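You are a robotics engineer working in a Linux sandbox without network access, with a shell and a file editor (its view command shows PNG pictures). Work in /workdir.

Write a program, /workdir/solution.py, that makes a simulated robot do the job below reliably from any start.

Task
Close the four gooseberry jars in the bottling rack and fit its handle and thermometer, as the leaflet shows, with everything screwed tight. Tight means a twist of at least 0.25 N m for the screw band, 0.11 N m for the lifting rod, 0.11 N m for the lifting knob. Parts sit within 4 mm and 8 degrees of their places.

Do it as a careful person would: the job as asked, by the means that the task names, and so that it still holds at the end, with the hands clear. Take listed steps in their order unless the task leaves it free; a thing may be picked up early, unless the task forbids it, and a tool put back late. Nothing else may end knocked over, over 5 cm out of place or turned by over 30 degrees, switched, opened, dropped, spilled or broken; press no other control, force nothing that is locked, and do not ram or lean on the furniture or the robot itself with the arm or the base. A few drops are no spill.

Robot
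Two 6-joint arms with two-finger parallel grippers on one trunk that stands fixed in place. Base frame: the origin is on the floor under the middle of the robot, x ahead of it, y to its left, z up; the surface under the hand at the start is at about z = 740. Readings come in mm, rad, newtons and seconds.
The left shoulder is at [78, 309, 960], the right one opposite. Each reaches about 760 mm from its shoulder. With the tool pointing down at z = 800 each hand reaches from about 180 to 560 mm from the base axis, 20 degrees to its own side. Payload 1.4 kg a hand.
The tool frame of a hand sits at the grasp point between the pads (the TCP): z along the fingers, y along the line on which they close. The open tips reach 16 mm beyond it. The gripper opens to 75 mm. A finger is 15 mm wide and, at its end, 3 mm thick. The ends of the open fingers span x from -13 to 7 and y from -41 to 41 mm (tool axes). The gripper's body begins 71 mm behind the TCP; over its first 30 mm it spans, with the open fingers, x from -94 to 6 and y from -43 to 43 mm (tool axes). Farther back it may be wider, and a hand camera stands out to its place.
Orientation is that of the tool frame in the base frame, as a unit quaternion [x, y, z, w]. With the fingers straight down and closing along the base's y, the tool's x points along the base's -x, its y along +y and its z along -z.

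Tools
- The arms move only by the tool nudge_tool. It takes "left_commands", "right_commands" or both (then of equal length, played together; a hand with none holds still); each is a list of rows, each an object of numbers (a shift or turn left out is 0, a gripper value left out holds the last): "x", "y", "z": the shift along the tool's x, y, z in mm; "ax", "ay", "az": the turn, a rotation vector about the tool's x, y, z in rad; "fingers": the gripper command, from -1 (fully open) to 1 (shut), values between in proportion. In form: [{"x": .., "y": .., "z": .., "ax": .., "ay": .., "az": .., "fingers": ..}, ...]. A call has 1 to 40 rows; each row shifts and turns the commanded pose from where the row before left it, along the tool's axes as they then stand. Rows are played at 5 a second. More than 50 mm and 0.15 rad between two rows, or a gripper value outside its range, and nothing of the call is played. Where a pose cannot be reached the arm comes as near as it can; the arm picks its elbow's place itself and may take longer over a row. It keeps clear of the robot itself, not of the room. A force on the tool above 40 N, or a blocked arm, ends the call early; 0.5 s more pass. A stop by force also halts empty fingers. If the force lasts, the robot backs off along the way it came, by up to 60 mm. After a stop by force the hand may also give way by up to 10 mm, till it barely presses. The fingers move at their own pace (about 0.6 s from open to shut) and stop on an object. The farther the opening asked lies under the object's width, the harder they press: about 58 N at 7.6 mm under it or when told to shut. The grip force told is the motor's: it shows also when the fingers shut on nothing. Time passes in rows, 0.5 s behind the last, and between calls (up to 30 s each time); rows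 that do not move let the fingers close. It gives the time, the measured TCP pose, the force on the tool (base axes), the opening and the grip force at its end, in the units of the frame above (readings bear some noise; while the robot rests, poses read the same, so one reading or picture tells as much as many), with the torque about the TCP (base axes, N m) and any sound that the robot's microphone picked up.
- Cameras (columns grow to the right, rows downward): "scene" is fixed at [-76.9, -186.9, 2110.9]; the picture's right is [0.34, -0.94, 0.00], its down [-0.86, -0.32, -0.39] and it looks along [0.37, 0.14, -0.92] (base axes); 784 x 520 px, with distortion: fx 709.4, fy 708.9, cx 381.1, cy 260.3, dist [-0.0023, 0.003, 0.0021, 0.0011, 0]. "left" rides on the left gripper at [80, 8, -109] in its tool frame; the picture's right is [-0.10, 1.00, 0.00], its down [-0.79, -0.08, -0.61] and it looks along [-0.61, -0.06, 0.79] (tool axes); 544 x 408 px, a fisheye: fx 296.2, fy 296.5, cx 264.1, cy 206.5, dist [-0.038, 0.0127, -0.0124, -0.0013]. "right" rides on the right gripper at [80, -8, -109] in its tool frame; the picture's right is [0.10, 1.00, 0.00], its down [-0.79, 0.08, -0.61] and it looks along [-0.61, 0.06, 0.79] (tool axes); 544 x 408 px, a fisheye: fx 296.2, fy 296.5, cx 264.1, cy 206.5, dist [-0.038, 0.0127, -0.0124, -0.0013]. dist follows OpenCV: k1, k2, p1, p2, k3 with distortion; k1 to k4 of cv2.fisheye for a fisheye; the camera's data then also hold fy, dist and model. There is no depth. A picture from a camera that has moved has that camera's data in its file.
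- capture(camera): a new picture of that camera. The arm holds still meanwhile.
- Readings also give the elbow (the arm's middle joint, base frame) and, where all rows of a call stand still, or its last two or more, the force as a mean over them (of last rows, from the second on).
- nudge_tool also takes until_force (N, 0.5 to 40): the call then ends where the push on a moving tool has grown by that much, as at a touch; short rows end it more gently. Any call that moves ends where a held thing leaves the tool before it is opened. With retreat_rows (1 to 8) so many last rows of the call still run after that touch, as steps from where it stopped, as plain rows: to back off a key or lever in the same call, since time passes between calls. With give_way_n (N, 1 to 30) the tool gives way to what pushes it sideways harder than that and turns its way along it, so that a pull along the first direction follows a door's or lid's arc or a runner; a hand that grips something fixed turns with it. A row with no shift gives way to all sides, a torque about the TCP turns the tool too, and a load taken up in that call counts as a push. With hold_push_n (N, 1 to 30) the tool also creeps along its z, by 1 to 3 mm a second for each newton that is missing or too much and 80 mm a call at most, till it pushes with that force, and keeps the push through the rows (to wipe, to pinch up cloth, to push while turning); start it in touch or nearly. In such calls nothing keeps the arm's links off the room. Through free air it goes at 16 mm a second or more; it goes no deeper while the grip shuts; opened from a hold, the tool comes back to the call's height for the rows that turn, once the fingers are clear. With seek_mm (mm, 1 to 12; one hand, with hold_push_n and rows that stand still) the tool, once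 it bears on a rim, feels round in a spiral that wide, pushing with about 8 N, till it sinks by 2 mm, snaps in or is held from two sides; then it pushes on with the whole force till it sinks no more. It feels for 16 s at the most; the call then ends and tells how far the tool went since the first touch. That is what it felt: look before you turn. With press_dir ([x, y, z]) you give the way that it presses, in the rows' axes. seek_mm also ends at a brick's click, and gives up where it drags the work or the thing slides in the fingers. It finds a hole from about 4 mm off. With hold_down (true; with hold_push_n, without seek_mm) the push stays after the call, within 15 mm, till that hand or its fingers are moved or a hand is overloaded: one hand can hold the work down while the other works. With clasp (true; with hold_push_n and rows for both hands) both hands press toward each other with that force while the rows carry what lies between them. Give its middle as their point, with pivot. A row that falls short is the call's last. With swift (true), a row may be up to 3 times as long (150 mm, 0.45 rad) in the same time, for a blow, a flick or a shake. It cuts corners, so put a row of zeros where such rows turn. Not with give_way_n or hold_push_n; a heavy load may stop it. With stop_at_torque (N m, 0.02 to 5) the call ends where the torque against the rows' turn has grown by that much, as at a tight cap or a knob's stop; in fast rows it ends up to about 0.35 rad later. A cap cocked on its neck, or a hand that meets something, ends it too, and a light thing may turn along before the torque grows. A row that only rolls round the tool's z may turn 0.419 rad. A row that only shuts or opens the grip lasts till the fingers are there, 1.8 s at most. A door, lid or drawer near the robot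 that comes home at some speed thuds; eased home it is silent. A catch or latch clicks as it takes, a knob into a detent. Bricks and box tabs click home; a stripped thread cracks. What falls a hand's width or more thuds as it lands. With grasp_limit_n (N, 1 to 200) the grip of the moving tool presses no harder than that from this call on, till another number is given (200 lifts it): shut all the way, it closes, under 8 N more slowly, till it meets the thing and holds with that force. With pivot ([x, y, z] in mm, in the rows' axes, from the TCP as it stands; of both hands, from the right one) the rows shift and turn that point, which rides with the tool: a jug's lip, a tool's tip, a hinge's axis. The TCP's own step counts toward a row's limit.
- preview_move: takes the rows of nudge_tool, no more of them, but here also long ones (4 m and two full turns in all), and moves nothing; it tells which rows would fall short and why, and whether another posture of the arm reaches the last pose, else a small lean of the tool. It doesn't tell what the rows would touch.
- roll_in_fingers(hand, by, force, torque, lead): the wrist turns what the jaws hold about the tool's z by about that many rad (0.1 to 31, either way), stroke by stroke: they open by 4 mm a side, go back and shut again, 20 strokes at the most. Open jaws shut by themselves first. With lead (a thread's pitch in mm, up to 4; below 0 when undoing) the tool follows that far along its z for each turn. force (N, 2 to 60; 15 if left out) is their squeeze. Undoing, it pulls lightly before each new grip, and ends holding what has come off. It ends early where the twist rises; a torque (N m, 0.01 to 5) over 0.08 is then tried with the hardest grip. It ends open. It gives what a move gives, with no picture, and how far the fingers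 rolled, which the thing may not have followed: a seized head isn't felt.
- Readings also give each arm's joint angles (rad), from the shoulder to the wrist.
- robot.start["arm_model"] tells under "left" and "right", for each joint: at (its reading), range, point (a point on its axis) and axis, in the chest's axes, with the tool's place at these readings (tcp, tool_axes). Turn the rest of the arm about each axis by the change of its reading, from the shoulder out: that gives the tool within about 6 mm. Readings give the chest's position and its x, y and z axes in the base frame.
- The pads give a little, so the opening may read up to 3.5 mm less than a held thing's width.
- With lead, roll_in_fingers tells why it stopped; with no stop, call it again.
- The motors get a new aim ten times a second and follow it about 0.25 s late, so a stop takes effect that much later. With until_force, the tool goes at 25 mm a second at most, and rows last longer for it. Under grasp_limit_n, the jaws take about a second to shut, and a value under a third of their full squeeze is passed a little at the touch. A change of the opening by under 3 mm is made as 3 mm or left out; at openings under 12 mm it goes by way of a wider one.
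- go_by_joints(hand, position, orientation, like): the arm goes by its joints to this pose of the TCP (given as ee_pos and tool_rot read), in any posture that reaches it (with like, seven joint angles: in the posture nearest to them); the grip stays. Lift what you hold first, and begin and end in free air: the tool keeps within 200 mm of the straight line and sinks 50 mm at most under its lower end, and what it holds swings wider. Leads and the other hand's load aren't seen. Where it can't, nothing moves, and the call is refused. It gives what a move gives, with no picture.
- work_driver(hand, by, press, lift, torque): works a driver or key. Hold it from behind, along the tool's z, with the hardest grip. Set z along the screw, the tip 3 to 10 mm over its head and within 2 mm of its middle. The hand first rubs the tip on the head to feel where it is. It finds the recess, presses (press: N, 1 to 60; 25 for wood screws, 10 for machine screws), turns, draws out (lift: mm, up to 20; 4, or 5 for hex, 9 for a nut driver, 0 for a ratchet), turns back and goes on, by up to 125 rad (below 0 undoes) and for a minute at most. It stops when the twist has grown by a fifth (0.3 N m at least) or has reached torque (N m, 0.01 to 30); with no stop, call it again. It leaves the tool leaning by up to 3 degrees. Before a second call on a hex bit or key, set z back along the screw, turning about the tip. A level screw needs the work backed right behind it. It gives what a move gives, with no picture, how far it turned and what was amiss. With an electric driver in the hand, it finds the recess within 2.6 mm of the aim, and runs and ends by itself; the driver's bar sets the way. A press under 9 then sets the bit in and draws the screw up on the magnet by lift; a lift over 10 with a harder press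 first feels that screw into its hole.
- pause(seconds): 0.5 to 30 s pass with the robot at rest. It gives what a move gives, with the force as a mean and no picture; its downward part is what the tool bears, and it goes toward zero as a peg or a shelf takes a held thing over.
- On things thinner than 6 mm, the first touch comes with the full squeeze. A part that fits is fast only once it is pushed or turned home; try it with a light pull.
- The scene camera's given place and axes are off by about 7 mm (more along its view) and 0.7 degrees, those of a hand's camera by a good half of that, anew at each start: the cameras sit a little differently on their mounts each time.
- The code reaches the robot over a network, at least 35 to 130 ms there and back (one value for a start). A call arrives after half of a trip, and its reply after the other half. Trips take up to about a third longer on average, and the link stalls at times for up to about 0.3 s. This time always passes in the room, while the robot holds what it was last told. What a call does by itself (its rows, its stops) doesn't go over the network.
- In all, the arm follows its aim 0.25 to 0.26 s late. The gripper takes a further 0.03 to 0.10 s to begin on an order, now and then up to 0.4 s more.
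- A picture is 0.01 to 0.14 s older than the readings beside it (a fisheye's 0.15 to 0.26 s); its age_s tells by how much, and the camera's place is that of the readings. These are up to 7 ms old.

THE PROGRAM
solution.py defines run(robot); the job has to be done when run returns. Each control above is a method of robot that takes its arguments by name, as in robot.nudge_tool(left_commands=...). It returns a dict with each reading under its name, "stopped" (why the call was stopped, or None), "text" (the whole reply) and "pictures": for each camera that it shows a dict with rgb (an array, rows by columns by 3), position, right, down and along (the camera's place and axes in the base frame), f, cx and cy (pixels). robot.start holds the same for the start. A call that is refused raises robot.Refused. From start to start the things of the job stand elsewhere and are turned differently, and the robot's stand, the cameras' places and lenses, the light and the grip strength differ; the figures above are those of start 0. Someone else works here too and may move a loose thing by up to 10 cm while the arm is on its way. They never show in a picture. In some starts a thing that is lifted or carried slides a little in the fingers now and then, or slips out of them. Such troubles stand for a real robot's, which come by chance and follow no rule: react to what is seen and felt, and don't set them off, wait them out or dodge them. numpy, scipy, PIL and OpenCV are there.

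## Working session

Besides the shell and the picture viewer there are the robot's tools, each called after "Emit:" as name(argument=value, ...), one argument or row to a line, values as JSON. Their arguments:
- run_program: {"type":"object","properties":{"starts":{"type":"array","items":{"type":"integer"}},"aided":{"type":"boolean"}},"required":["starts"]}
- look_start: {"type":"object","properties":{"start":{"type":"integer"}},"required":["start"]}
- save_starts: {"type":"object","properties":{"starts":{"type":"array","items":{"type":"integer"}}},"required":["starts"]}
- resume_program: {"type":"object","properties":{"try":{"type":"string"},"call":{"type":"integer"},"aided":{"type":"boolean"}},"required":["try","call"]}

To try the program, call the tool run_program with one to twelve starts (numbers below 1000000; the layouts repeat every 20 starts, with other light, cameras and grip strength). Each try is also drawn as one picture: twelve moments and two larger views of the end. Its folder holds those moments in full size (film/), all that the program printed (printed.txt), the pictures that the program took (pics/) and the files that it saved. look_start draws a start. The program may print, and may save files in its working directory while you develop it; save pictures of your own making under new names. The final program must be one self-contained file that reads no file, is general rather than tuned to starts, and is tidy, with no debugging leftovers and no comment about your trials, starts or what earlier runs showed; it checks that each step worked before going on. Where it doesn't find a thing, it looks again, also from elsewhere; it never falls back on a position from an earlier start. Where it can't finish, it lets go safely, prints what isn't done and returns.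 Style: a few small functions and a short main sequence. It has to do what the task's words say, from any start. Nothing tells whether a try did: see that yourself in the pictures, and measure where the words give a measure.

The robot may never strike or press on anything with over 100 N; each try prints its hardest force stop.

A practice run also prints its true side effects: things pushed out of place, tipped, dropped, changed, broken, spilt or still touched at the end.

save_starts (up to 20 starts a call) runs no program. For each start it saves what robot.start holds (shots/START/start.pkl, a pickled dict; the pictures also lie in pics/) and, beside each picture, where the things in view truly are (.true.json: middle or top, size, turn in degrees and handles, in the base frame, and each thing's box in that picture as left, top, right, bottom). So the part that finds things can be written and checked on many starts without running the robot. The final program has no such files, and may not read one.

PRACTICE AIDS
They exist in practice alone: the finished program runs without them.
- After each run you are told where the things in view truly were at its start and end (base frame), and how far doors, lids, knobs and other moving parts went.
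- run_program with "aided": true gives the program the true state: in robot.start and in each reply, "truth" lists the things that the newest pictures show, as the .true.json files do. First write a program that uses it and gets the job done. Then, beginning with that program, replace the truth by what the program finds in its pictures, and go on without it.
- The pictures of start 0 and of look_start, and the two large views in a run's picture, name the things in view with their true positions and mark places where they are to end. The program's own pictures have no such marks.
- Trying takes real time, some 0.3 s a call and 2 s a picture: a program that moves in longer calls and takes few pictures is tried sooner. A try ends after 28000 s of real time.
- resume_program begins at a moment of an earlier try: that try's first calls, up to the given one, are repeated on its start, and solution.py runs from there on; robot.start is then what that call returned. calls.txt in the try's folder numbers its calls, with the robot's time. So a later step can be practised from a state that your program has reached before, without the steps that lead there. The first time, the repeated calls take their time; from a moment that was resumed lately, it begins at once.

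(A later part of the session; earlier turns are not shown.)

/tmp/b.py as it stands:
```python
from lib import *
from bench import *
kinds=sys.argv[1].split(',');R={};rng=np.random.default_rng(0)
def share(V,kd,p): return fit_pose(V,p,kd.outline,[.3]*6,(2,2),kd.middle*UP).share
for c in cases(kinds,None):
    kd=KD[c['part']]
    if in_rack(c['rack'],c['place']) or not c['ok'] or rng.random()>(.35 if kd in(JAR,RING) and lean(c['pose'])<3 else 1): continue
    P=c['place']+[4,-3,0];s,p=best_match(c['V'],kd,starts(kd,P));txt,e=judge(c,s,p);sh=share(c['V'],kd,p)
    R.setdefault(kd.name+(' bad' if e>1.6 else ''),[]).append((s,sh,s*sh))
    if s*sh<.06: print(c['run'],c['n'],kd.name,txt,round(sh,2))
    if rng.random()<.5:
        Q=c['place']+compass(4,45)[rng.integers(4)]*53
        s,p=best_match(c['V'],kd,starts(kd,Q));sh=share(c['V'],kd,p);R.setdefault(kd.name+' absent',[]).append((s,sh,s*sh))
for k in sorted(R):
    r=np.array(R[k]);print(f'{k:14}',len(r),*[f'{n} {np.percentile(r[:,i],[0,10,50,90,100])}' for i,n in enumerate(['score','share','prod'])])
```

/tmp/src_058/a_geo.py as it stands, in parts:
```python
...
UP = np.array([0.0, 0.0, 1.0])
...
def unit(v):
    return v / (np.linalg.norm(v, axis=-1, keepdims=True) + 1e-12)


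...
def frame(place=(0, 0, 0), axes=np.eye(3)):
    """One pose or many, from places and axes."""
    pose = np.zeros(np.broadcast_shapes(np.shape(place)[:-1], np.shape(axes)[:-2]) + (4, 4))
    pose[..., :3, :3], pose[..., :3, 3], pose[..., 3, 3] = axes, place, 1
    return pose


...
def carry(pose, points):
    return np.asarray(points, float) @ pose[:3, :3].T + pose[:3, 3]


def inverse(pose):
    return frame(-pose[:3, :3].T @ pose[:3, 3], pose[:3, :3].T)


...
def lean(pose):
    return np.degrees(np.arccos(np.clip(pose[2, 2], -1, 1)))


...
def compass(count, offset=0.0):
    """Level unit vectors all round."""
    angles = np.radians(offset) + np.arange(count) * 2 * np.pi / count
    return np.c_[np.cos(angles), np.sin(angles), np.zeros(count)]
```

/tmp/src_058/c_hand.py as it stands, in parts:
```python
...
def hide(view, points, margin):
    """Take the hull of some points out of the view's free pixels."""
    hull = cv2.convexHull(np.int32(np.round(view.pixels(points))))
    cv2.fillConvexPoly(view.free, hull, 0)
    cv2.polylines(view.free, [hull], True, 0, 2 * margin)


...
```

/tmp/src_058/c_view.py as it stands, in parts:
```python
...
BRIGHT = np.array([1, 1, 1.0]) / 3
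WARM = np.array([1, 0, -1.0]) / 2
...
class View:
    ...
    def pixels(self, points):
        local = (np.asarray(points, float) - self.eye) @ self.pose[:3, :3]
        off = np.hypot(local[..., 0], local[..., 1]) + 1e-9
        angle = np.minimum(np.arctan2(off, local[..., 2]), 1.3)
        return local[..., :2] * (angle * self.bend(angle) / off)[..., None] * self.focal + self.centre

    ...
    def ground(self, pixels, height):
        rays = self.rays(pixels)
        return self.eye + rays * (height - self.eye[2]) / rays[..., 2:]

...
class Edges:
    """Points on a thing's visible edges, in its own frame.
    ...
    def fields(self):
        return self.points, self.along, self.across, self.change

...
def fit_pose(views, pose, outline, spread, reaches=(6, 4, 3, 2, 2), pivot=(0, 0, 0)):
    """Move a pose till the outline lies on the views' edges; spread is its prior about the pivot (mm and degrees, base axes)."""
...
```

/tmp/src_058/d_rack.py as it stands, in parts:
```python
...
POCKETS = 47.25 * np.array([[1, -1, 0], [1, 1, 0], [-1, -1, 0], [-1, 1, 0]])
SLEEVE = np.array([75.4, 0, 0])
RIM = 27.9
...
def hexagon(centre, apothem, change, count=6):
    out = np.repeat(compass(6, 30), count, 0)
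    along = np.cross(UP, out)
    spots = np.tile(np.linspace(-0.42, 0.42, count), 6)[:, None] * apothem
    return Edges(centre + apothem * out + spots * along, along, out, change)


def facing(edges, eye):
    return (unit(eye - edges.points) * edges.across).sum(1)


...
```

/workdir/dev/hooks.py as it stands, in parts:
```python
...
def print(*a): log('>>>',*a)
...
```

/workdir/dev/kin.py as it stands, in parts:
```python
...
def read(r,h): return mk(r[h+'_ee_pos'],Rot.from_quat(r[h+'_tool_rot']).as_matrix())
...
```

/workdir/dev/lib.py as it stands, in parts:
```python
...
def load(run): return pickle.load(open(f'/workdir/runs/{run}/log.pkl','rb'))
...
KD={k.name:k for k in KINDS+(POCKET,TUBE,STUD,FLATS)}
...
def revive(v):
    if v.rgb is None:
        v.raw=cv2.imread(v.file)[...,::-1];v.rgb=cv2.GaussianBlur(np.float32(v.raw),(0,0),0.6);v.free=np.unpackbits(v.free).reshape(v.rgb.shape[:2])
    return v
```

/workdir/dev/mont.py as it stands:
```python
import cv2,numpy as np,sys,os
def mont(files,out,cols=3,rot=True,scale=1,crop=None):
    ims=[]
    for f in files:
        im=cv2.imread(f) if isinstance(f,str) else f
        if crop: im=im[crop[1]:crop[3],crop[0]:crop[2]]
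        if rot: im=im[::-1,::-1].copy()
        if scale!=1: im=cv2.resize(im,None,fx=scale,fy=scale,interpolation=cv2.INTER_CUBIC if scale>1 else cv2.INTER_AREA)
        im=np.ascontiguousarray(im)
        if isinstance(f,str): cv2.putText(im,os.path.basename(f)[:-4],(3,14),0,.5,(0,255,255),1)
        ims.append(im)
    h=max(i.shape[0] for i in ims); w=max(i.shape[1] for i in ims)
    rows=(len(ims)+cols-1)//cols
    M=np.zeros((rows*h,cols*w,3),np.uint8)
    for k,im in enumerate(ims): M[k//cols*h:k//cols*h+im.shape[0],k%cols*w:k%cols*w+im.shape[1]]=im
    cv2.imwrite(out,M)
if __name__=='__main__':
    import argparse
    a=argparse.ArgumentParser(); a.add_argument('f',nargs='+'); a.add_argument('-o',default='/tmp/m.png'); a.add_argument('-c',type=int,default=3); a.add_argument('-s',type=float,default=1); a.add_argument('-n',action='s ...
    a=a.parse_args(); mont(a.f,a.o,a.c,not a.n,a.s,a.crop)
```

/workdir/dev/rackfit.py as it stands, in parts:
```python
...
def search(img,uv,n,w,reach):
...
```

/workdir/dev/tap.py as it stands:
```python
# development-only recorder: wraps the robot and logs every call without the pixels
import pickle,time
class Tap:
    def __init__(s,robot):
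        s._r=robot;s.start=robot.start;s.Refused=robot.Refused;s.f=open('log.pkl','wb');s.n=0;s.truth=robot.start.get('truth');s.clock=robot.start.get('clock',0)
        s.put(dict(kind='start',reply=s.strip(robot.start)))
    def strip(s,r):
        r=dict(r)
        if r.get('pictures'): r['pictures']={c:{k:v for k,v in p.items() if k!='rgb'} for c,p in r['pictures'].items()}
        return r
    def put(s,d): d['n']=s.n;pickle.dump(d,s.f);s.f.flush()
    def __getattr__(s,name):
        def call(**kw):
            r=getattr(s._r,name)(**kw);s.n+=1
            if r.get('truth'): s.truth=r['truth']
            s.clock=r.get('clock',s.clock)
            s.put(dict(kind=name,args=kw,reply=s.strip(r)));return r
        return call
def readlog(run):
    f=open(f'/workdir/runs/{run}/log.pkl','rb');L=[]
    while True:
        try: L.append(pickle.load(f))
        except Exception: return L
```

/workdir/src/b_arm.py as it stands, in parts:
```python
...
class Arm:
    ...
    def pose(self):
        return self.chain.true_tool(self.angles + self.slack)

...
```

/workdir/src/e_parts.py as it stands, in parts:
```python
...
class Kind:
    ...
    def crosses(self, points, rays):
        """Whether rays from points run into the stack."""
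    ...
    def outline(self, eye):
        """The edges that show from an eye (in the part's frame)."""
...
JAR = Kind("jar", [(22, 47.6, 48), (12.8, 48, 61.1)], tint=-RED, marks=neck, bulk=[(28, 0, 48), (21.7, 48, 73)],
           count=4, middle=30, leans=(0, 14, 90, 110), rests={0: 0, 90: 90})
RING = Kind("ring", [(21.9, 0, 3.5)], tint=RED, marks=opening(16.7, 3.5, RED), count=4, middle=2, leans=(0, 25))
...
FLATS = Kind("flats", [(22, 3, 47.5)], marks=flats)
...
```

View /tmp/m.png

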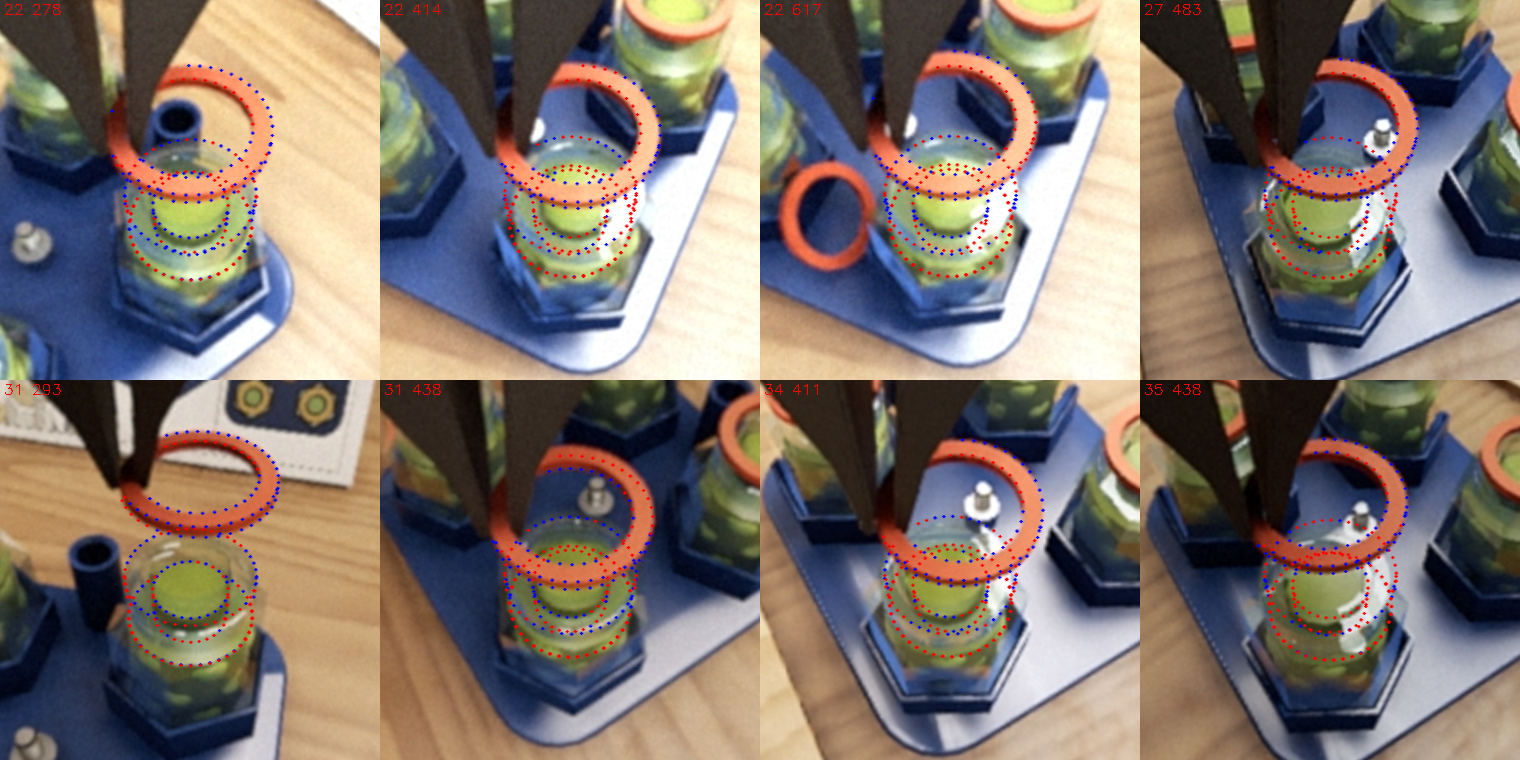

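```bash
cd /workdir && cat > /tmp/a.py <<'E'
from lib import *
np.set_printoptions(precision=2)
D=pickle.load(open('/tmp/aims.pkl','rb'))
def rack2(eye,filled,extra):
    out = np.repeat(compass(4), 20, 0);along = np.cross(UP, out)
    plate = Edges(out * [89.75, 87.75, 0] + np.tile(np.linspace(-62, 62, 20), 4)[:, None] * along + 6.3 * UP, along, out, WARM)
    edges = plate[facing(plate, eye) < 0]
    if 'p' in extra:
        low=Edges(plate.points-extra['p']*UP,along,out,WARM);edges+=low[facing(low,eye)>0]
    for index, pocket in enumerate(POCKETS):
        outer, inner = hexagon(pocket + RIM * UP, 30.15, -BRIGHT), hexagon(pocket + RIM * UP, 26.95, BRIGHT)
        edges += outer[facing(outer, eye) > 0.15]
        if index not in filled: edges += inner[facing(inner, eye) < -0.15]
        if 'f' in extra:
            foot=hexagon(pocket+extra['f']*UP,30.15,BRIGHT);edges+=foot[facing(foot,eye)>0.15]
    sight = unit(eye - edges.points)
    heights = np.arange(9, 100, 3.0)
    passing = edges.points[:, None] + sight[:, None] * ((heights - edges.points[:, 2:]) / sight[:, 2:])[..., None]
    blocked = (np.linalg.norm((passing - SLEEVE)[..., :2], axis=2) < 12) & (heights < 52)
    for index, pocket in enumerate(POCKETS):
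        inside = ((passing - pocket) @ compass(6, 30).T).max(2)
        blocked |= (inside < 30) & (heights < RIM) | (inside < 28) & (index in filled)&(heights<80)
    return edges[~(blocked & (heights > edges.points[:, 2:] + 1.5)).any(1)]
def assembly(st,extra,kinds):
    rack=st['rack'];parts=[(KD[k],carry(inverse(rack),p[:3,3])) for k,p in st['fixed'] if k in kinds]
    def f(eye):
        edges=rack2(eye,range(4),extra)
        for kind,place in parts:
            e=kind.outline(eye-place)
            if kind is JAR: e=e[e.points[:,2]>30]
            edges+=Edges(e.points+place,*e.fields()[1:])
        for kind,place in parts:
            if kind is not JAR: edges=edges[~kind.crosses(edges.points-place,unit(eye-edges.points))]
        return edges
    return f
R={};last=None
for x in D:
    if x['what']=='aim': last=x;continue
    if x['score']<.5 or x['n']-last['n']>12: continue
    v=revive(x['view']);st=x['state'];rack=st['rack']
    jar=min((p for k,p in st['fixed'] if k=='jar'),key=lambda p:np.linalg.norm(p[:2,3]-x['pose'][:2,3]))
    tr=[t for t in v.truth if 'ring' in t['name'] and np.hypot(*(np.array(t['centre'][:2])-jar[:2,3]))<25]
    if not tr or tr[0]['tilt']>1: continue
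    ring=fit_pose([v],frame([*x['pose'][:2,3],818]),RING.outline,[3,3,.01,.01,.01,.01]).pose
    def rec(name,P,f=None):
        P=v.ground(v.pixels(P),818);u=unit((P-v.eye)*[1,1,0]);d=P-ring[:3,3];R.setdefault(name,[]).append([d@u,d@np.cross(UP,u),f.share if f else 0,f.count if f else 0])
    rec('none',jar[:3,3]+70*UP)
    f=fit_pose([v],jar,JAR.outline,[1,1,.4,.1,.1,.1],(5,4,3,2,2),30*UP);rec('jar',f.pose[:3,3]+70*UP,f)
    for name,extra,kinds in (('rack',{},()),('rack+ring',{},('ring',)),('rack+ring+jar',{},('ring','jar')),('p0',{'p':6.3},()),('f6',{'f':6.3},()),('pf ring',{'p':6.3,'f':6.3},('ring',)),('pf ring jar',{'p':6.3,'f':6.3},('ring','jar'))):
        f=fit_pose([v],rack,assembly(st,extra,kinds),[1.5,1.5,.7,.1,.1,.3],(5,4,3,2,2));rec(name,carry(f.pose@inverse(rack),jar[:3,3]+70*UP),f)
    v.rgb=v.raw=None
for k,r in R.items(): r=np.array(r);print(f'{k:14s}',len(r),r.mean(0),r.std(0),np.abs(r[:,:2]-r[:,:2].mean(0)).max(0))
E
time dev/py /tmp/a.py
```

```text
none           46 [1.23 0.11 0.   0.  ] [1.4  1.19 0.   0.  ] [3.   2.38]
jar            46 [ 1.06 -0.01  0.29 47.69] [1.03 0.87 0.05 8.63] [3.7  1.86]
rack           46 [ 1.31 -0.07  0.86 38.98] [ 1.48  1.22  0.1  13.2 ] [3.86 2.78]
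rack+ring      46 [ 0.97  0.07  0.71 79.47] [ 1.54  1.21  0.18 53.18] [4.2  2.93]
rack+ring+jar  46 [  1.03  -0.07   0.37 204.18] [ 1.31  1.06  0.05 51.04] [3.66 2.54]
p0             46 [ 1.35 -0.08  0.88 49.48] [ 1.53  1.21  0.09 21.53] [4.15 2.77]
f6             46 [ 1.28 -0.04  0.89 63.9 ] [ 1.52  1.26  0.08 23.33] [3.94 2.93]
pf ring        46 [  1.16   0.04   0.75 111.39] [ 1.54  1.23  0.17 63.01] [4.18 3.01]
pf ring jar    46 [  1.07  -0.06   0.39 230.11] [ 1.32  1.07  0.06 63.45] [3.82 2.37]
real	0m9.805s
user	0m9.664s
sys	0m0.124s
```

```bash
cd /workdir && python - <<'E'
s=open('/tmp/a.py').read()
a=s.index("R={};last=None")
s=s[:a]+'''
R={}
def sub(kind,keep):
    def f(eye):
        e=kind.outline(eye);return e[keep(e.points)]
    return f
for i,x in enumerate(D):
    if x['what']=='aim' or x['score']<.45 or (i+1<len(D) and D[i+1]['what']=='seated') or D[i-2]['what']!='seated': continue
    v=revive(x['view']);st=x['state'];rack=st['rack']
    jar=min((p for k,p in st['fixed'] if k=='jar'),key=lambda p:np.linalg.norm(p[:2,3]-x['pose'][:2,3]))
    ring=fit_pose([v],frame([*x['pose'][:2,3],818]),RING.outline,[3,3,.01,.01,.01,.01]).pose
    hide(v,carry(ring,RING.hull),2)
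    def rec(name,P,f=None):
        P=v.ground(v.pixels(P),818);u=unit((P-v.eye)*[1,1,0]);d=P-ring[:3,3];R.setdefault(name,[]).append([d@u,d@np.cross(UP,u),f.share if f else 0,f.count if f else 0])
    rec('none',jar[:3,3]+70*UP)
    for s in (1,2):
        f=fit_pose([v],jar,JAR.outline,[s,s,.4,.1,.1,.1],(5,4,3,2,2),30*UP);rec(f'jar{s}',f.pose[:3,3]+70*UP,f)
    for name,extra,kinds in (('rack',{},()),('pf',{'p':6.3,'f':6.3},()),):
        f=fit_pose([v],rack,assembly(st,extra,kinds),[1.5,1.5,.7,.1,.1,.3],(5,4,3,2,2));J=f.pose@inverse(rack)@jar;rec(name,J[:3,3]+70*UP,f)
        for s in (.5,1):
            f=fit_pose([v],J,JAR.outline,[s,s,.1,.1,.1,.1],(4,3,2,2),30*UP);rec(name+f' jar{s}',f.pose[:3,3]+70*UP,f)
    f=fit_pose([v],J,FLATS.outline,[1,1,.1,.1,.1,.1],(4,3,2,2),30*UP);rec('flats',f.pose[:3,3]+70*UP,f)
    v.rgb=v.raw=None
for k,r in R.items(): r=np.array(r);print(f'{k:14s}',len(r),r.mean(0),r.std(0),np.abs(r[:,:2]-r[:,:2].mean(0)).max(0))
'''
open('/tmp/b.py','w').write(s)
E
time dev/py /tmp/b.py
```

```text
none           34 [0.84 0.26 0.   0.  ] [1.41 1.02 0.   0.  ] [3.31 2.22]
jar1           34 [ 0.78  0.04  0.2  12.5 ] [1.27 1.02 0.09 8.4 ] [3.21 2.09]
jar2           34 [ 0.91 -0.15  0.22 13.22] [1.28 1.   0.08 8.38] [2.89 2.02]
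rack           34 [ 1.1  -0.08  0.89 41.76] [1.37 1.26 0.07 7.67] [2.83 2.2 ]
rack jar0.5    34 [ 1.02 -0.07  0.17 10.04] [1.32 1.24 0.07 6.41] [2.71 2.24]
rack jar1      34 [ 0.98 -0.07  0.2  11.97] [1.23 1.2  0.08 7.48] [2.74 2.21]
pf             34 [ 1.02 -0.08  0.91 80.13] [ 1.4   1.35  0.07 22.92] [3.18 2.63]
pf jar0.5      34 [ 0.95 -0.04  0.18 10.86] [1.34 1.29 0.07 6.84] [3.06 2.42]
pf jar1        34 [ 0.84 -0.07  0.21 12.83] [1.25 1.23 0.08 7.19] [2.69 2.29]
flats          34 [ 0.89 -0.05  0.41 50.92] [1.18 1.11 0.08 9.52] [2.67 2.56]
real	0m4.229s
user	0m4.116s
sys	0m0.090s
```

```bash
cd /workdir && cat >> /tmp/b.py <<'E'
print()
for i,x in enumerate(D):
    if x['what']=='aim' or x['score']<.45 or (i+1<len(D) and D[i+1]['what']=='seated') or D[i-2]['what']!='seated': continue
    v=revive(x['view']);st=x['state'];rack=st['rack']
    ring=fit_pose([v],frame([*x['pose'][:2,3],818]),RING.outline,[3,3,.01,.01,.01,.01]).pose
    f=fit_pose([v],rack,assembly(st,{'p':6.3,'f':6.3},()),[1.5,1.5,.7,.1,.1,.3],(5,4,3,2,2))
    P=carry(inverse(f.pose),ring[:3,3]);k=np.argmin(np.linalg.norm(POCKETS-P,axis=1))
    T=[t for t in v.truth if 'rack' in t['name']];J=[t for t in v.truth if 'jar' in t['name'] and np.hypot(*(np.array(t['centre'][:2])-ring[:2,3]))<25]
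    tr=carry(inverse(frame(T[0]['centre'],rack[:3,:3])),J[0]['centre'])[:2]-POCKETS[k,:2] if T and J else None
    print(k,x['run'][-2:],v.side[0],(P-POCKETS[k])[:2],tr,(unit((ring[:3,3]-v.eye)*[1,1,0])@rack[:3,:3])[:2],(f.pose-rack)[:3,3])
    v.rgb=v.raw=None
E
dev/py /tmp/b.py | tail -34 | sort
```

```text
flats          34 [ 0.89 -0.05  0.41 50.92] [1.18 1.11 0.08 9.52] [2.67 2.56]
jar1           34 [ 0.78  0.04  0.2  12.5 ] [1.27 1.02 0.09 8.4 ] [3.21 2.09]
jar2           34 [ 0.91 -0.15  0.22 13.22] [1.28 1.   0.08 8.38] [2.89 2.02]
none           34 [0.84 0.26 0.   0.  ] [1.41 1.02 0.   0.  ] [3.31 2.22]
pf             34 [ 1.02 -0.08  0.91 80.13] [ 1.4   1.35  0.07 22.92] [3.18 2.63]
pf jar0.5      34 [ 0.95 -0.04  0.18 10.86] [1.34 1.29 0.07 6.84] [3.06 2.42]
pf jar1        34 [ 0.84 -0.07  0.21 12.83] [1.25 1.23 0.08 7.19] [2.69 2.29]
rack           34 [ 1.1  -0.08  0.89 41.76] [1.37 1.26 0.07 7.67] [2.83 2.2 ]
rack jar0.5    34 [ 1.02 -0.07  0.17 10.04] [1.32 1.24 0.07 6.41] [2.71 2.24]
rack jar1      34 [ 0.98 -0.07  0.2  11.97] [1.23 1.2  0.08 7.48] [2.74 2.21]Traceback (most recent call last):
  File "/tmp/b.py", line 63, in <module>
    v=revive(x['view']);st=x['state'];rack=st['rack']
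  File "/workdir/dev/lib.py", line 87, in revive
    v.raw=cv2.imread(v.file)[...,::-1];v.rgb=cv2.GaussianBlur(np.float32(v.raw),(0,0),0.6);v.free=np.unpackbits(v.free).reshape(v.rgb.shape[:2])
                                                                                                  ~~~~~~~~~~~~~~~~~~~~~~~~~~~~~^^^^^^^^^^^^^^^^^
ValueError: cannot reshape array of size 1775616 into shape (408,544)
```

```bash
cd /workdir && sed -i 's/v.free=np.unpackbits(v.free).reshape(v.rgb.shape\[:2\])/v.free=np.unpackbits(v.free).reshape(v.rgb.shape[:2]) if v.free.ndim==1 else v.free/' dev/lib.py && dev/py /tmp/b.py | tail -34 | sort
```

```text
0 22 r [0.86 0.06] [1.45 0.08] [0.94 0.35] [-0.22 -0.56  0.52]
0 26 l [-0.39  1.12] [-0.58 -0.83] [ 0.66 -0.75] [-0.37 -1.48  0.08]
0 27 l [0.52 1.99] [-0.91  0.33] [ 0.2  -0.98] [-1.61 -2.14  0.34]
0 30 r [-0.18 -0.82] [-0.56 -0.24] [0.82 0.57] [1.85 1.42 0.5 ]
0 31 r [-0.89  0.07] [-0.83 -0.66] [ 0.99 -0.17] [-0.31 -0.26  0.07]
0 34 r [-1.26  0.01] [-1.62  0.79] [ 0.96 -0.29] [-0.23 -0.14 -0.27]
0 35 l [-1.24  1.23] [-0.86 -0.09] [ 0.44 -0.9 ] [-0.85 -0.51  0.2 ]
0 36 r [-0.52  0.2 ] [-0.15  0.26] [ 1.   -0.04] [0.93 0.69 0.4 ]
0 53 r [-1.2  -0.05] [-0.72 -0.24] [0.88 0.48] [ 1.36 -0.68  0.53]
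1 22 r [-0.26 -1.02] [ 0.23 -0.53] [0.98 0.19] [-0.87 -0.31  0.03]
1 26 l [-0.26 -0.77] [ 0.83 -0.58] [ 0.88 -0.47] [-0.02 -1.53  0.64]
1 27 l [-1.45  0.44] [-1.32 -0.83] [ 0.56 -0.83] [-1.53 -0.71 -0.09]
1 30 l [0.63 2.72] [0.19 0.44] [ 0.43 -0.9 ] [-0.09 -1.07  0.11]
1 31 r [-1.63  0.23] [-0.24  0.27] [ 0.98 -0.2 ] [-0.01 -0.33 -0.18]
1 34 r [-1.09 -0.27] [0.31 0.32] [ 0.98 -0.19] [-0.88  0.29 -0.27]
1 35 l [0.73 1.65] [0.9  0.31] [ 0.65 -0.76] [-0.94 -1.21  0.05]
1 36 r [-0.15 -0.84] [ 0.7 -1.2] [ 1.   -0.08] [-0.11 -0.3   0.3 ]
1 53 r [-1.02 -0.83] [-0.76 -0.74] [0.98 0.2 ] [-0.68 -1.27 -0.36]
2 22 r [ 0.11 -0.43] [ 0.91 -0.31] [0.88 0.48] [-1.59  0.61  0.46]
2 26 l [ 0.71 -0.67] [0.16 0.69] [ 0.86 -0.5 ] [-0.33 -0.48  0.51]
2 27 l [0.23 1.56] [-0.67  0.99] [ 0.54 -0.84] [-1.37 -1.02 -1.  ]
2 30 r [ 0.32 -2.55] [-0.19 -0.44] [0.74 0.68] [-1.35  0.45  0.44]
2 31 r [-0.48 -0.47] [0.34 0.73] [0.92 0.4 ] [ 0.29 -0.13  0.2 ]
2 34 r [ 1.38 -0.6 ] [0.74 0.62] [0.96 0.28] [-0.33  0.34  0.04]
2 35 l [0.32 0.92] [1.07 0.05] [ 0.81 -0.59] [ 0.81 -0.81 -1.04]
2 36 r [0.56 0.14] [0.3  1.15] [0.97 0.25] [-0.94  0.89  0.47]
2 53 r [0.39 0.19] [-1.22 -0.3 ] [0.8 0.6] [-1.44  0.16  0.53]
3 26 l [2.05 0.63] [ 1.69 -0.05] [ 0.96 -0.28] [-0.78 -0.68  0.18]
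3 27 l [1.62 1.  ] [0.99 0.67] [ 0.73 -0.69] [-1.02 -0.82 -0.76]
3 30 l [0.92 0.91] [-0.39 -0.81] [ 0.73 -0.68] [-0.29 -0.51  0.  ]
3 31 r [ 0.68 -1.66] [ 0.76 -0.3 ] [0.8 0.6] [ 0.41  0.32 -0.75]
3 34 r [-0.22 -0.6 ] [-0.32  0.31] [0.93 0.37] [ 0.37  0.98 -0.32]
3 35 l [1.36 1.03] [0.67 1.08] [ 0.92 -0.39] [ 0.39 -0.94 -0.37]
3 36 r [ 0.77 -0.01] [0.2  0.74] [0.94 0.35] [0.14 0.74 0.65]
```

```bash
cd /workdir && cat > /tmp/a.py <<'E'
from lib import *
np.set_printoptions(precision=1)
D=pickle.load(open('/tmp/aims.pkl','rb'))
def near(v,name,P):
    l=[t for t in v.truth if name in t['name'] and np.hypot(*(np.array(t['centre'][:2])-P[:2]))<28];return l[0] if l else None
for i,x in enumerate(D):
    if x['what']!='aim' or x['part']!='ring' or D[i+1]['what']!='seated': continue
    v=x['view'];w=D[i+1]['view'];P=x['pose'][:3,3];j=near(w,'jar',P);r=near(w,'ring',P);r0=near(v,'ring',x['load']['pose'][:3,3])
    if not(j and r and r0): continue
    A=np.array([v.tool[:3,0]*[1,1,0],v.tool[:3,1]*[1,1,0]]);A=unit(A);lp=x['load']['pose']
    off=A@(np.array(r['centre'])-j['centre'])
    # true offset of the held ring to the jar, against the believed one
    e=A@((np.array(r0['centre'])-j['centre'])-(carry(lp,[0,0,1.75])-P))
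    revive(w);f=fit_pose([w],D[i+1]['pose'],RING.outline,[1.5,1.5,1,5,5,1],(4,3,2,2),2*UP);w.rgb=w.raw=None
    print(x['run'][-2:],x['n'],v.side[0],f"pitch {180-lean(v.tool):.0f} tilt {r['tilt']}",off,'err',e,f"dz {r0['centre'][2]-lp[2,3]-1.75:.1f} held lean {lean(lp):.0f}/{r0['tilt']}",f'fit lean {lean(f.pose):.1f} z {f.pose[2,3]:.1f} share {f.share:.2f}')
E
dev/py /tmp/a.py
```

```text
22 278 r pitch 5 tilt 0 [0. 0.] err [0.3 1.4] dz 1.2 held lean 1/1 fit lean 1.5 z 819.3 share 0.74
22 347 r pitch 12 tilt 0 [0. 0.] err [-0.1  1.1] dz 1.0 held lean 0/0 fit lean 0.9 z 818.4 share 0.84
22 414 r pitch 2 tilt 8 [-0.9  5. ] err [-0.   2.2] dz -1.7 held lean 2/1 fit lean 3.9 z 818.7 share 0.61
22 617 r pitch 1 tilt 5 [ 3.5 -0.8] err [3.8 0.6] dz -1.0 held lean 2/1 fit lean 2.7 z 819.3 share 0.62
26 218 l pitch 16 tilt 0 [-0.6  1.3] err [ 0.2 -0.1] dz 0.3 held lean 0/1 fit lean 1.1 z 818.9 share 0.83
26 296 l pitch 15 tilt 0 [1.2 0.7] err [ 1.1 -0.3] dz 0.0 held lean 0/1 fit lean 0.5 z 818.5 share 0.80
26 365 l pitch 2 tilt 0 [-0.4  1.4] err [-0.7  0.7] dz 0.1 held lean 1/2 fit lean 1.0 z 819.3 share 0.85
26 433 l pitch 2 tilt 0 [0. 0.] err [-0.5  0.1] dz -0.8 held lean 1/2 fit lean 1.0 z 819.4 share 0.87
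27 249 l pitch 25 tilt 0 [ 1.  -0.3] err [ 1.2 -0.2] dz 3.2 held lean 0/1 fit lean 1.2 z 816.0 share 0.87
27 316 l pitch 15 tilt 0 [ 1.  -0.2] err [ 2.7 -0.7] dz 3.1 held lean 0/1 fit lean 1.6 z 817.3 share 0.83
27 382 l pitch 10 tilt 0 [ 0.8 -0.6] err [ 0.7 -1.3] dz 1.1 held lean 0/2 fit lean 1.4 z 817.9 share 0.92
27 483 l pitch 1 tilt 5 [-1.1 -3. ] err [-0.6 -3.3] dz 1.1 held lean 1/1 fit lean 3.4 z 818.8 share 0.80
30 229 r pitch 5 tilt 0 [-1.4  0.3] err [-1.6  0.6] dz 1.6 held lean 1/1 fit lean 1.5 z 819.1 share 0.86
30 299 r pitch 16 tilt 0 [0. 0.] err [-1.4  0.6] dz -0.2 held lean 1/1 fit lean 1.6 z 818.4 share 0.86
30 422 r pitch 2 tilt 0 [ 1.4 -0.1] err [-0.6  0.7] dz -0.4 held lean 1/1 fit lean 1.4 z 818.8 share 0.77
30 490 l pitch 1 tilt 0 [-0.1  1.4] err [-0.2  0.1] dz -0.2 held lean 1/1 fit lean 1.3 z 818.9 share 0.87
31 293 r pitch 20 tilt 5 [-0.1  3.2] err [-0.4 -0.3] dz 1.2 held lean 1/0 fit lean 4.4 z 818.4 share 0.77
31 366 r pitch 25 tilt 0 [-0.7  0.7] err [-0.8  0.3] dz 1.3 held lean 0/1 fit lean 0.4 z 817.5 share 0.81
31 438 r pitch 1 tilt 7 [1.2 5. ] err [1.1 0.2] dz -0.2 held lean 6/1 fit lean 3.8 z 818.9 share 0.68
31 482 r pitch 5 tilt 0 [ 1.1 -0.9] err [ 1.3 -2. ] dz 1.3 held lean 2/2 fit lean 1.9 z 819.0 share 0.78
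31 551 r pitch 4 tilt 6 [1.1 4. ] err [-0.2  0.7] dz -0.3 held lean 1/1 fit lean 3.7 z 819.3 share 0.68
34 214 r pitch 13 tilt 0 [-0.8 -0.5] err [-0.4  1.2] dz 1.3 held lean 2/2 fit lean 0.9 z 818.4 share 0.79
34 279 r pitch 20 tilt 0 [-0.5  0.8] err [1.2 0.8] dz 1.2 held lean 1/1 fit lean 0.4 z 817.7 share 0.85
34 345 r pitch 2 tilt 0 [0. 0.] err [-0.   0.5] dz 0.3 held lean 0/1 fit lean 1.2 z 819.8 share 0.82
34 411 r pitch 3 tilt 5 [-0.  -2.2] err [ 1.1 -1.4] dz 1.1 held lean 1/2 fit lean 4.0 z 819.3 share 0.80
35 236 l pitch 26 tilt 0 [1.3 0.6] err [1.9 0.3] dz 3.1 held lean 5/5 fit lean 1.0 z 816.8 share 0.90
35 302 l pitch 20 tilt 0 [-0.1 -1. ] err [ 0.5 -1.1] dz 2.2 held lean 0/0 fit lean 0.3 z 816.8 share 0.84
35 366 l pitch 5 tilt 0 [1.  0.2] err [-0.1  0.1] dz 0.4 held lean 1/0 fit lean 1.1 z 818.9 share 0.84
35 438 l pitch 4 tilt 5 [-2.6 -3.2] err [-1.2 -2.6] dz 0.6 held lean 1/1 fit lean 3.2 z 818.9 share 0.79
36 230 r pitch 9 tilt 0 [0. 0.] err [0.8 1.6] dz 0.8 held lean 1/0 fit lean 0.8 z 818.3 share 0.81
36 298 r pitch 15 tilt 0 [0. 0.] err [0.5 1.2] dz 0.5 held lean 1/0 fit lean 0.7 z 819.0 share 0.82
36 369 r pitch 2 tilt 0 [1.  0.2] err [0.7 0.3] dz 0.0 held lean 0/1 fit lean 1.4 z 819.8 share 0.81
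36 432 r pitch 5 tilt 6 [-4.  -0.8] err [-2.4  1. ] dz -3.3 held lean 4/4 fit lean 2.5 z 819.4 share 0.67
53 285 r pitch 5 tilt 0 [1.4 0.4] err [1.7 0.4] dz 2.3 held lean 1/1 fit lean 0.9 z 818.5 share 0.96
53 388 r pitch 13 tilt 0 [0. 0.] err [0.9 1. ] dz 2.3 held lean 1/2 fit lean 0.7 z 818.2 share 0.86
53 666 l pitch 20 tilt 4 [-0.4 -0.9] err [-0.6 -2. ] dz 1.4 held lean 1/0 fit lean 2.4 z 818.6 share 0.85
53 848 r pitch 2 tilt 5 [0.6 4.2] err [1.1 1.3] dz -0.6 held lean 1/2 fit lean 2.7 z 819.8 share 0.78
```

```bash
cd /workdir && f(){ awk -v a=$3 -v b=$4 '$1>=a && $1<=b' runs/$1_start$2/trace.txt | sed 's/np.float64//g; s/  */ /g' | cut -c1-190; echo; }; f 059 31 139 190 | head -12; f 054 53 236 290 | head -16; grep -c "left the tool" runs/0[45]*/trace.txt | grep -v ":0"
```

```text
 139 287 inspect FAIL jar [ 359.1 -299.5 780.2] [0.08, array([ 390.4, -285.8, 778.5]), 110] 
 139 287 >>> Trying again: the jar is not where it was.
 172 326 STOCK jar(402,-165,92)
 176 364 inspect jar r [ 423.7 -144.4 768.5] lean 90.9 yaw 12 moved [-0.4 -0.1 2.8] score 0.34 elbow 1.79 1.82 truth[397.0, -170.0, 766.0]727.0 y-48.0 t90
 176 364 leg r hold 1 cost 3.4 to [ 340. -180. 750.]
 178 384 refine [ 0.3 0. -0.3][-0.1 -0.3 0. ] score 0.29 share 0.33 truth[397.0, -170.0, 766.0]727.0 y-48.0 t90
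 178 384 refine [ 0.1 -0.3 -0.2][ 0. -0. 0.] score 0.31 share 0.38 truth[397.0, -170.0, 766.0]727.0 y-48.0 t90
 182 389 at r pitch 50 [-0.8 0.2 -0.1][ 0.1 -0. -0.1] F [ 0. -0.4 1.8]
 184 390 load w 41.9 pad [ 0.5 0. 11.4] [0. 0. 0.][0. 0. 0.] share 0.38 truth[399.0, -168.0, 766.0]727.0 y-49.0 t90
 188 398 load w 41.9 pad [ 0.5 0. 11.4] [0. 0. 0.][0. 0. 0.] share 0.38 truth[335.0, -179.0, 803.0]766.0 y45.0 t1

 237 419 at r pitch 5 [ 0.5 0.6 -0.5][ 0.2 -0.1 -0. ] F [ 0.9 0.1 -0.2]
 239 421 load w 52.1 pad [ 2.2 0. 10.7] [0. 0. 0.][0. 0. 0.] share 0.58 truth[465.0, -248.0, 786.0]750.0 y61.0 t0
 242 426 ! right stopped in row 6 (right hand): the held thing left the tool; the commanded pose is now the measured one [] [] [ 463.5 -243.6 906. ]
 242 426 >>> Trying again: the right hand was stopped on its way.
 244 428 load lost w 0.0
 244 428 >>> Trying again: the jar has slipped.
 248 434 inspect FAIL jar [ 540.5 -240. 780.2] [0.0, array([ 543.3, -254.5, 759.1]), 84] 
 248 434 >>> Trying again: the jar is not where it was.
 282 473 STOCK jar(481,-191,21)
 286 489 inspect FAIL jar [ 480.6 -190.7 770.8] [0.07, array([ 497.6, -202.2, 764.3]), 82] truth[495.0, -180.0, 774.0]727.0 y-90.0 t116
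 286 489 >>> Trying again: the jar is not where it was.

runs/040_start8/trace.txt:7
runs/041_start24/trace.txt:4
runs/041_start29/trace.txt:6
runs/042_start29/trace.txt:10
runs/042_start38/trace.txt:10
runs/043_start24/trace.txt:1
runs/043_start29/trace.txt:4
runs/043_start33/trace.txt:4
runs/043_start38/trace.txt:5
runs/044_start24/trace.txt:2
runs/044_start29/trace.txt:1
runs/044_start33/trace.txt:1
runs/044_start38/trace.txt:2
runs/045_start24/trace.txt:4
runs/045_start29/trace.txt:2
runs/045_start33/trace.txt:4
runs/045_start38/trace.txt:5
runs/046_start24/trace.txt:4
runs/046_start29/trace.txt:8
runs/046_start33/trace.txt:13
runs/047_start24/trace.txt:4
runs/047_start29/trace.txt:4
runs/047_start33/trace.txt:3
runs/047_start38/trace.txt:4
runs/049_start0/trace.txt:6
runs/049_start12/trace.txt:4
runs/049_start15/trace.txt:9
runs/049_start2/trace.txt:3
runs/049_start3/trace.txt:4
runs/049_start6/trace.txt:4
runs/049_start7/trace.txt:4
runs/049_start9/trace.txt:5
runs/050_start24/trace.txt:3
runs/050_start29/trace.txt:2
runs/050_start38/trace.txt:3
runs/051_start0/trace.txt:6
runs/051_start14/trace.txt:2
runs/051_start15/trace.txt:5
runs/051_start18/trace.txt:4
runs/051_start2/trace.txt:3
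runs/051_start4/trace.txt:3
runs/051_start6/trace.txt:4
runs/051_start9/trace.txt:4
runs/053_start0/trace.txt:1
runs/053_start15/trace.txt:2
runs/053_start2/trace.txt:1
runs/054_start41/trace.txt:1
runs/054_start53/trace.txt:2
runs/059_start27/trace.txt:1
runs/059_start30/trace.txt:2
runs/059_start31/trace.txt:1
runs/059_start53/trace.txt:1
```

```bash
cd /workdir && grep -h "strokes" runs/059_*/trace.txt runs/049_*/trace.txt | python -c "
import sys,re
for l in sys.stdin:
    s=re.findall(r'(\d+)(S?):(-?[\d.]+)/(-?[\d.]+)',l)
    if not s: continue
    tot=sum(int(a)+5 for a,*_ in s);k=[i for i,x in enumerate(s) if x[1]]
    print(len(s),tot,'full',s[0][0],' '.join(f'{i}:{s[i][0]}S' for i in k),end=' | ')
"; echo; ls runs/059_start26; tail -30 runs/059_start26/printed.txt | cut -c1-200
```

```text
5 588 full 180 3:15S 4:8S | 6 600 full 120 4:75S 5:15S | 17 2237 full 142 15:22S 16:0S | 19 2279 full 128 17:8S 18:0S | 5 579 full 172 3:38S 4:0S | 6 593 full 135 4:15S 5:8S | 5 581 full 180 3:8S 4:8S | 5 648 full 180 3:75S 4:8S | 14 2216 full 172 12:82S 13:0S | 19 2279 full 128 17:8S 18:0S | 6 595 full 128 4:45S 5:8S | 5 580 full 150 3:105S 4:0S | 5 588 full 180 3:15S 4:8S | 5 588 full 180 3:15S 4:8S | 14 2245 full 180 12:15S 13:0S | 18 2280 full 135 16:30S 17:0S | 7 600 full 98 5:75S 6:0S | 6 583 full 112 4:105S 5:0S | 5 596 full 158 3:82S 4:15S | 5 594 full 172 3:45S 4:8S | 19 2287 full 128 17:8S 18:8S | 21 2278 full 112 19:45S 20:0S | 5 579 full 172 3:38S 4:0S | 6 593 full 135 4:15S 5:8S | 5 587 full 172 3:38S 4:8S | 5 580 full 180 3:15S 4:0S | 14 2216 full 172 12:82S 13:0S | 17 2245 full 142 15:30S 16:0S | 6 593 full 120 4:75S 5:8S | 8 595 full 90 6:15S 7:0S | 5 579 full 172 3:38S 4:0S | 5 589 full 158 3:82S 4:8S | 19 2286 full 128 17:15S 18:0S | 22 2292 full 105 20:82S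 21:0S | 6 593 full 135 4:15S 5:8S | 6 583 full 112 4:105S 5:0S | 8 602 full 90 6:22S 7:0S | 6 591 full 112 4:105S 5:8S | 5 581 full 158 3:82S 4:0S | 5 587 full 180 3:22S 4:0S | 19 2294 full 128 17:15S 18:8S | 20 2290 full 120 18:30S 19:0S | 6 593 full 135 4:15S 5:8S | 6 593 full 135 4:15S 5:8S | 5 595 full 180 3:15S 4:15S | 5 587 full 172 3:38S 4:8S | 14 2216 full 172 12:82S 13:0S | 18 2266 full 128 16:120S 17:8S | 5 587 full 172 3:38S 4:8S | 6 595 full 128 4:45S 5:8S | 5 579 full 172 3:38S 4:0S | 5 648 full 180 3:75S 4:8S | 15 2241 full 158 13:112S 14:0S | 19 2271 full 128 17:0S 18:0S | 5 587 full 180 3:22S 4:0S | 9 1295 full 172 7:38S 8:8S | 5 588 full 180 3:15S 4:8S | 5 587 full 172 3:38S 4:8S | 14 2240 full 172 12:98S 13:8S | 16 2248 full 150 14:68S 15:0S | 7 590 full 105 5:30S 6:0S | 7 598 full 105 5:30S 6:8S | 5 581 full 158 3:82S 4:0S | 5 588 full 180 3:15S 4:8S | 19 2287 full 128 17:8S 18:8S | 9 1295 full 172 7:38S 8:8S | 11 1540 full 135  | 11 1540 full 135  | 5 199 full 135 1:15S 2:8S 3:8S 4:8S | 5 588 full 180 3:15S 4:8S | 15 2257 full 158 13:120S 14:8S | 18 2274 full 128 16:128S 17:8S | 5 588 full 150 3:105S 4:8S | 6 595 full 128 4:45S 5:8S | 5 588 full 180 3:15S 4:8S | 5 587 full 172 3:38S 4:8S | 17 2237 full 142 15:22S 16:0S | 19 2279 full 128 17:8S 18:0S | 8 1027 full 142 6:135S 7:0S | 5 588 full 150 3:105S 4:8S | 6 772 full 180 4:22S 5:0S | 5 580 full 180 3:15S 4:0S | 16 2240 full 150 14:60S 15:0S | 7 598 full 105 5:30S 6:8S | 6 587 full 128 4:45S 5:0S | 5 589 full 158 3:82S 4:8S | 5 586 full 172 3:45S 4:0S | 19 2286 full 128 17:15S 18:0S | 21 2285 full 112 19:52S 20:0S | 6 595 full 128 4:45S 5:8S | 5 588 full 150 3:105S 4:8S | 6 697 full 105 0:105S 4:22S 5:0S | 5 579 full 172 3:38S 4:0S | 16 2263 full 150 14:75S 15:8S | 18 2258 full 135 16:8S 17:0S | 
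calls.txt
film
film.png
log.pkl
pics
printed.txt
solution.py
trace.txt
```

```bash
cd /workdir && python - <<'E'
import re,glob,collections
R=collections.defaultdict(list);N=collections.defaultdict(list)
for f in sorted(glob.glob('runs/059_*/trace.txt')):
    k=None;last=None;n=0
    for l in open(f):
        m=re.search(r'== (\w+)',l)
        if m:k=m.group(1)
        if ' aim ' in l: n=0;last=None
        m=re.search(r'press (-?\d+) from \[.*?\] to \[ *(\S+) +(\S+) +(\S+?) *\]',l)
        if m: n+=1;last=float(m.group(4))
        if 'seated' in l and last is not None:
            t=re.search(r' t(\d+)$',l.strip());R[k].append(f"{last:.1f}"+('!' if t and int(t.group(1))>2 else ''));N[k].append(n);last=None
for k in R:
    if k!='ring': print(k,' '.join(sorted(R[k],key=lambda s:float(s.strip('!')))),'\n   presses',sorted(N[k]))
E
```

```text
jar -1.8 -1.5 -1.3 -1.2 -1.1 -1.1 -1.0 -1.0 -0.9 -0.7 -0.5 -0.4 -0.2 -0.0 0.1 0.1 0.3 1.0 1.1 1.1 1.2 1.2 1.5 1.8 2.0 2.1 2.1 2.1 2.4 2.5 3.0 3.1 3.6 3.8 4.1 4.6 5.3 8.5 
   presses [2, 2, 2, 2, 2, 2, 2, 2, 2, 2, 2, 2, 2, 2, 2, 2, 2, 2, 2, 2, 2, 2, 2, 2, 2, 2, 2, 2, 2, 2, 2, 2, 2, 2, 3, 3, 3, 4]
lid -2.1 -2.1 -2.0 -1.9 -1.7 -1.4 -1.0 -0.9 -0.7 -0.7 -0.6 -0.6 -0.4 -0.2 -0.2 -0.1 -0.0 0.0 -0.0 0.1 0.1 0.1 0.2 0.2 0.3 0.3 0.3 0.4 0.4 0.5 0.5 0.6 1.0 1.4 2.3 2.5 3.3 3.9 
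   presses [2, 2, 2, 2, 2, 2, 2, 2, 2, 2, 2, 2, 2, 2, 2, 2, 2, 2, 2, 2, 2, 2, 2, 2, 2, 2, 3, 3, 3, 3, 3, 4, 6, 6, 6, 7, 7, 7]
band -2.1 -2.1 -2.1 -2.0 -1.5 -1.5 -1.5 -1.1 -1.0 -0.9 -0.8 -0.7 -0.7 -0.7 -0.7 -0.4 -0.4! -0.2 -0.1 -0.1 -0.1 0.0 -0.0 0.2 0.2 0.4 0.6 0.6 0.7 0.7 0.9 0.9 1.0 1.1 1.1 1.5 1.5 2.3 2.5 3.0 4.8! 5.9! 
   presses [2, 2, 2, 2, 2, 2, 2, 2, 2, 2, 2, 2, 2, 2, 2, 2, 2, 2, 2, 2, 2, 2, 2, 2, 2, 2, 2, 2, 2, 3, 3, 3, 3, 3, 3, 3, 3, 3, 5, 7, 7, 11]
thermometer -1.6 -0.6 -0.5 -0.2 -0.1 -0.1 0.2 0.2 0.3 1.9 
   presses [2, 2, 2, 2, 2, 3, 3, 3, 5, 6]
rod -4.3 -0.6 -0.4 0.1 0.5 0.8 1.0 1.7 2.9 3.7 
   presses [2, 3, 3, 3, 3, 3, 4, 5, 6, 9]
knob -0.7 0.7 0.9 1.1 1.1 1.4 1.8 2.9 3.7 
   presses [2, 2, 2, 2, 3, 3, 3, 4, 11]
```

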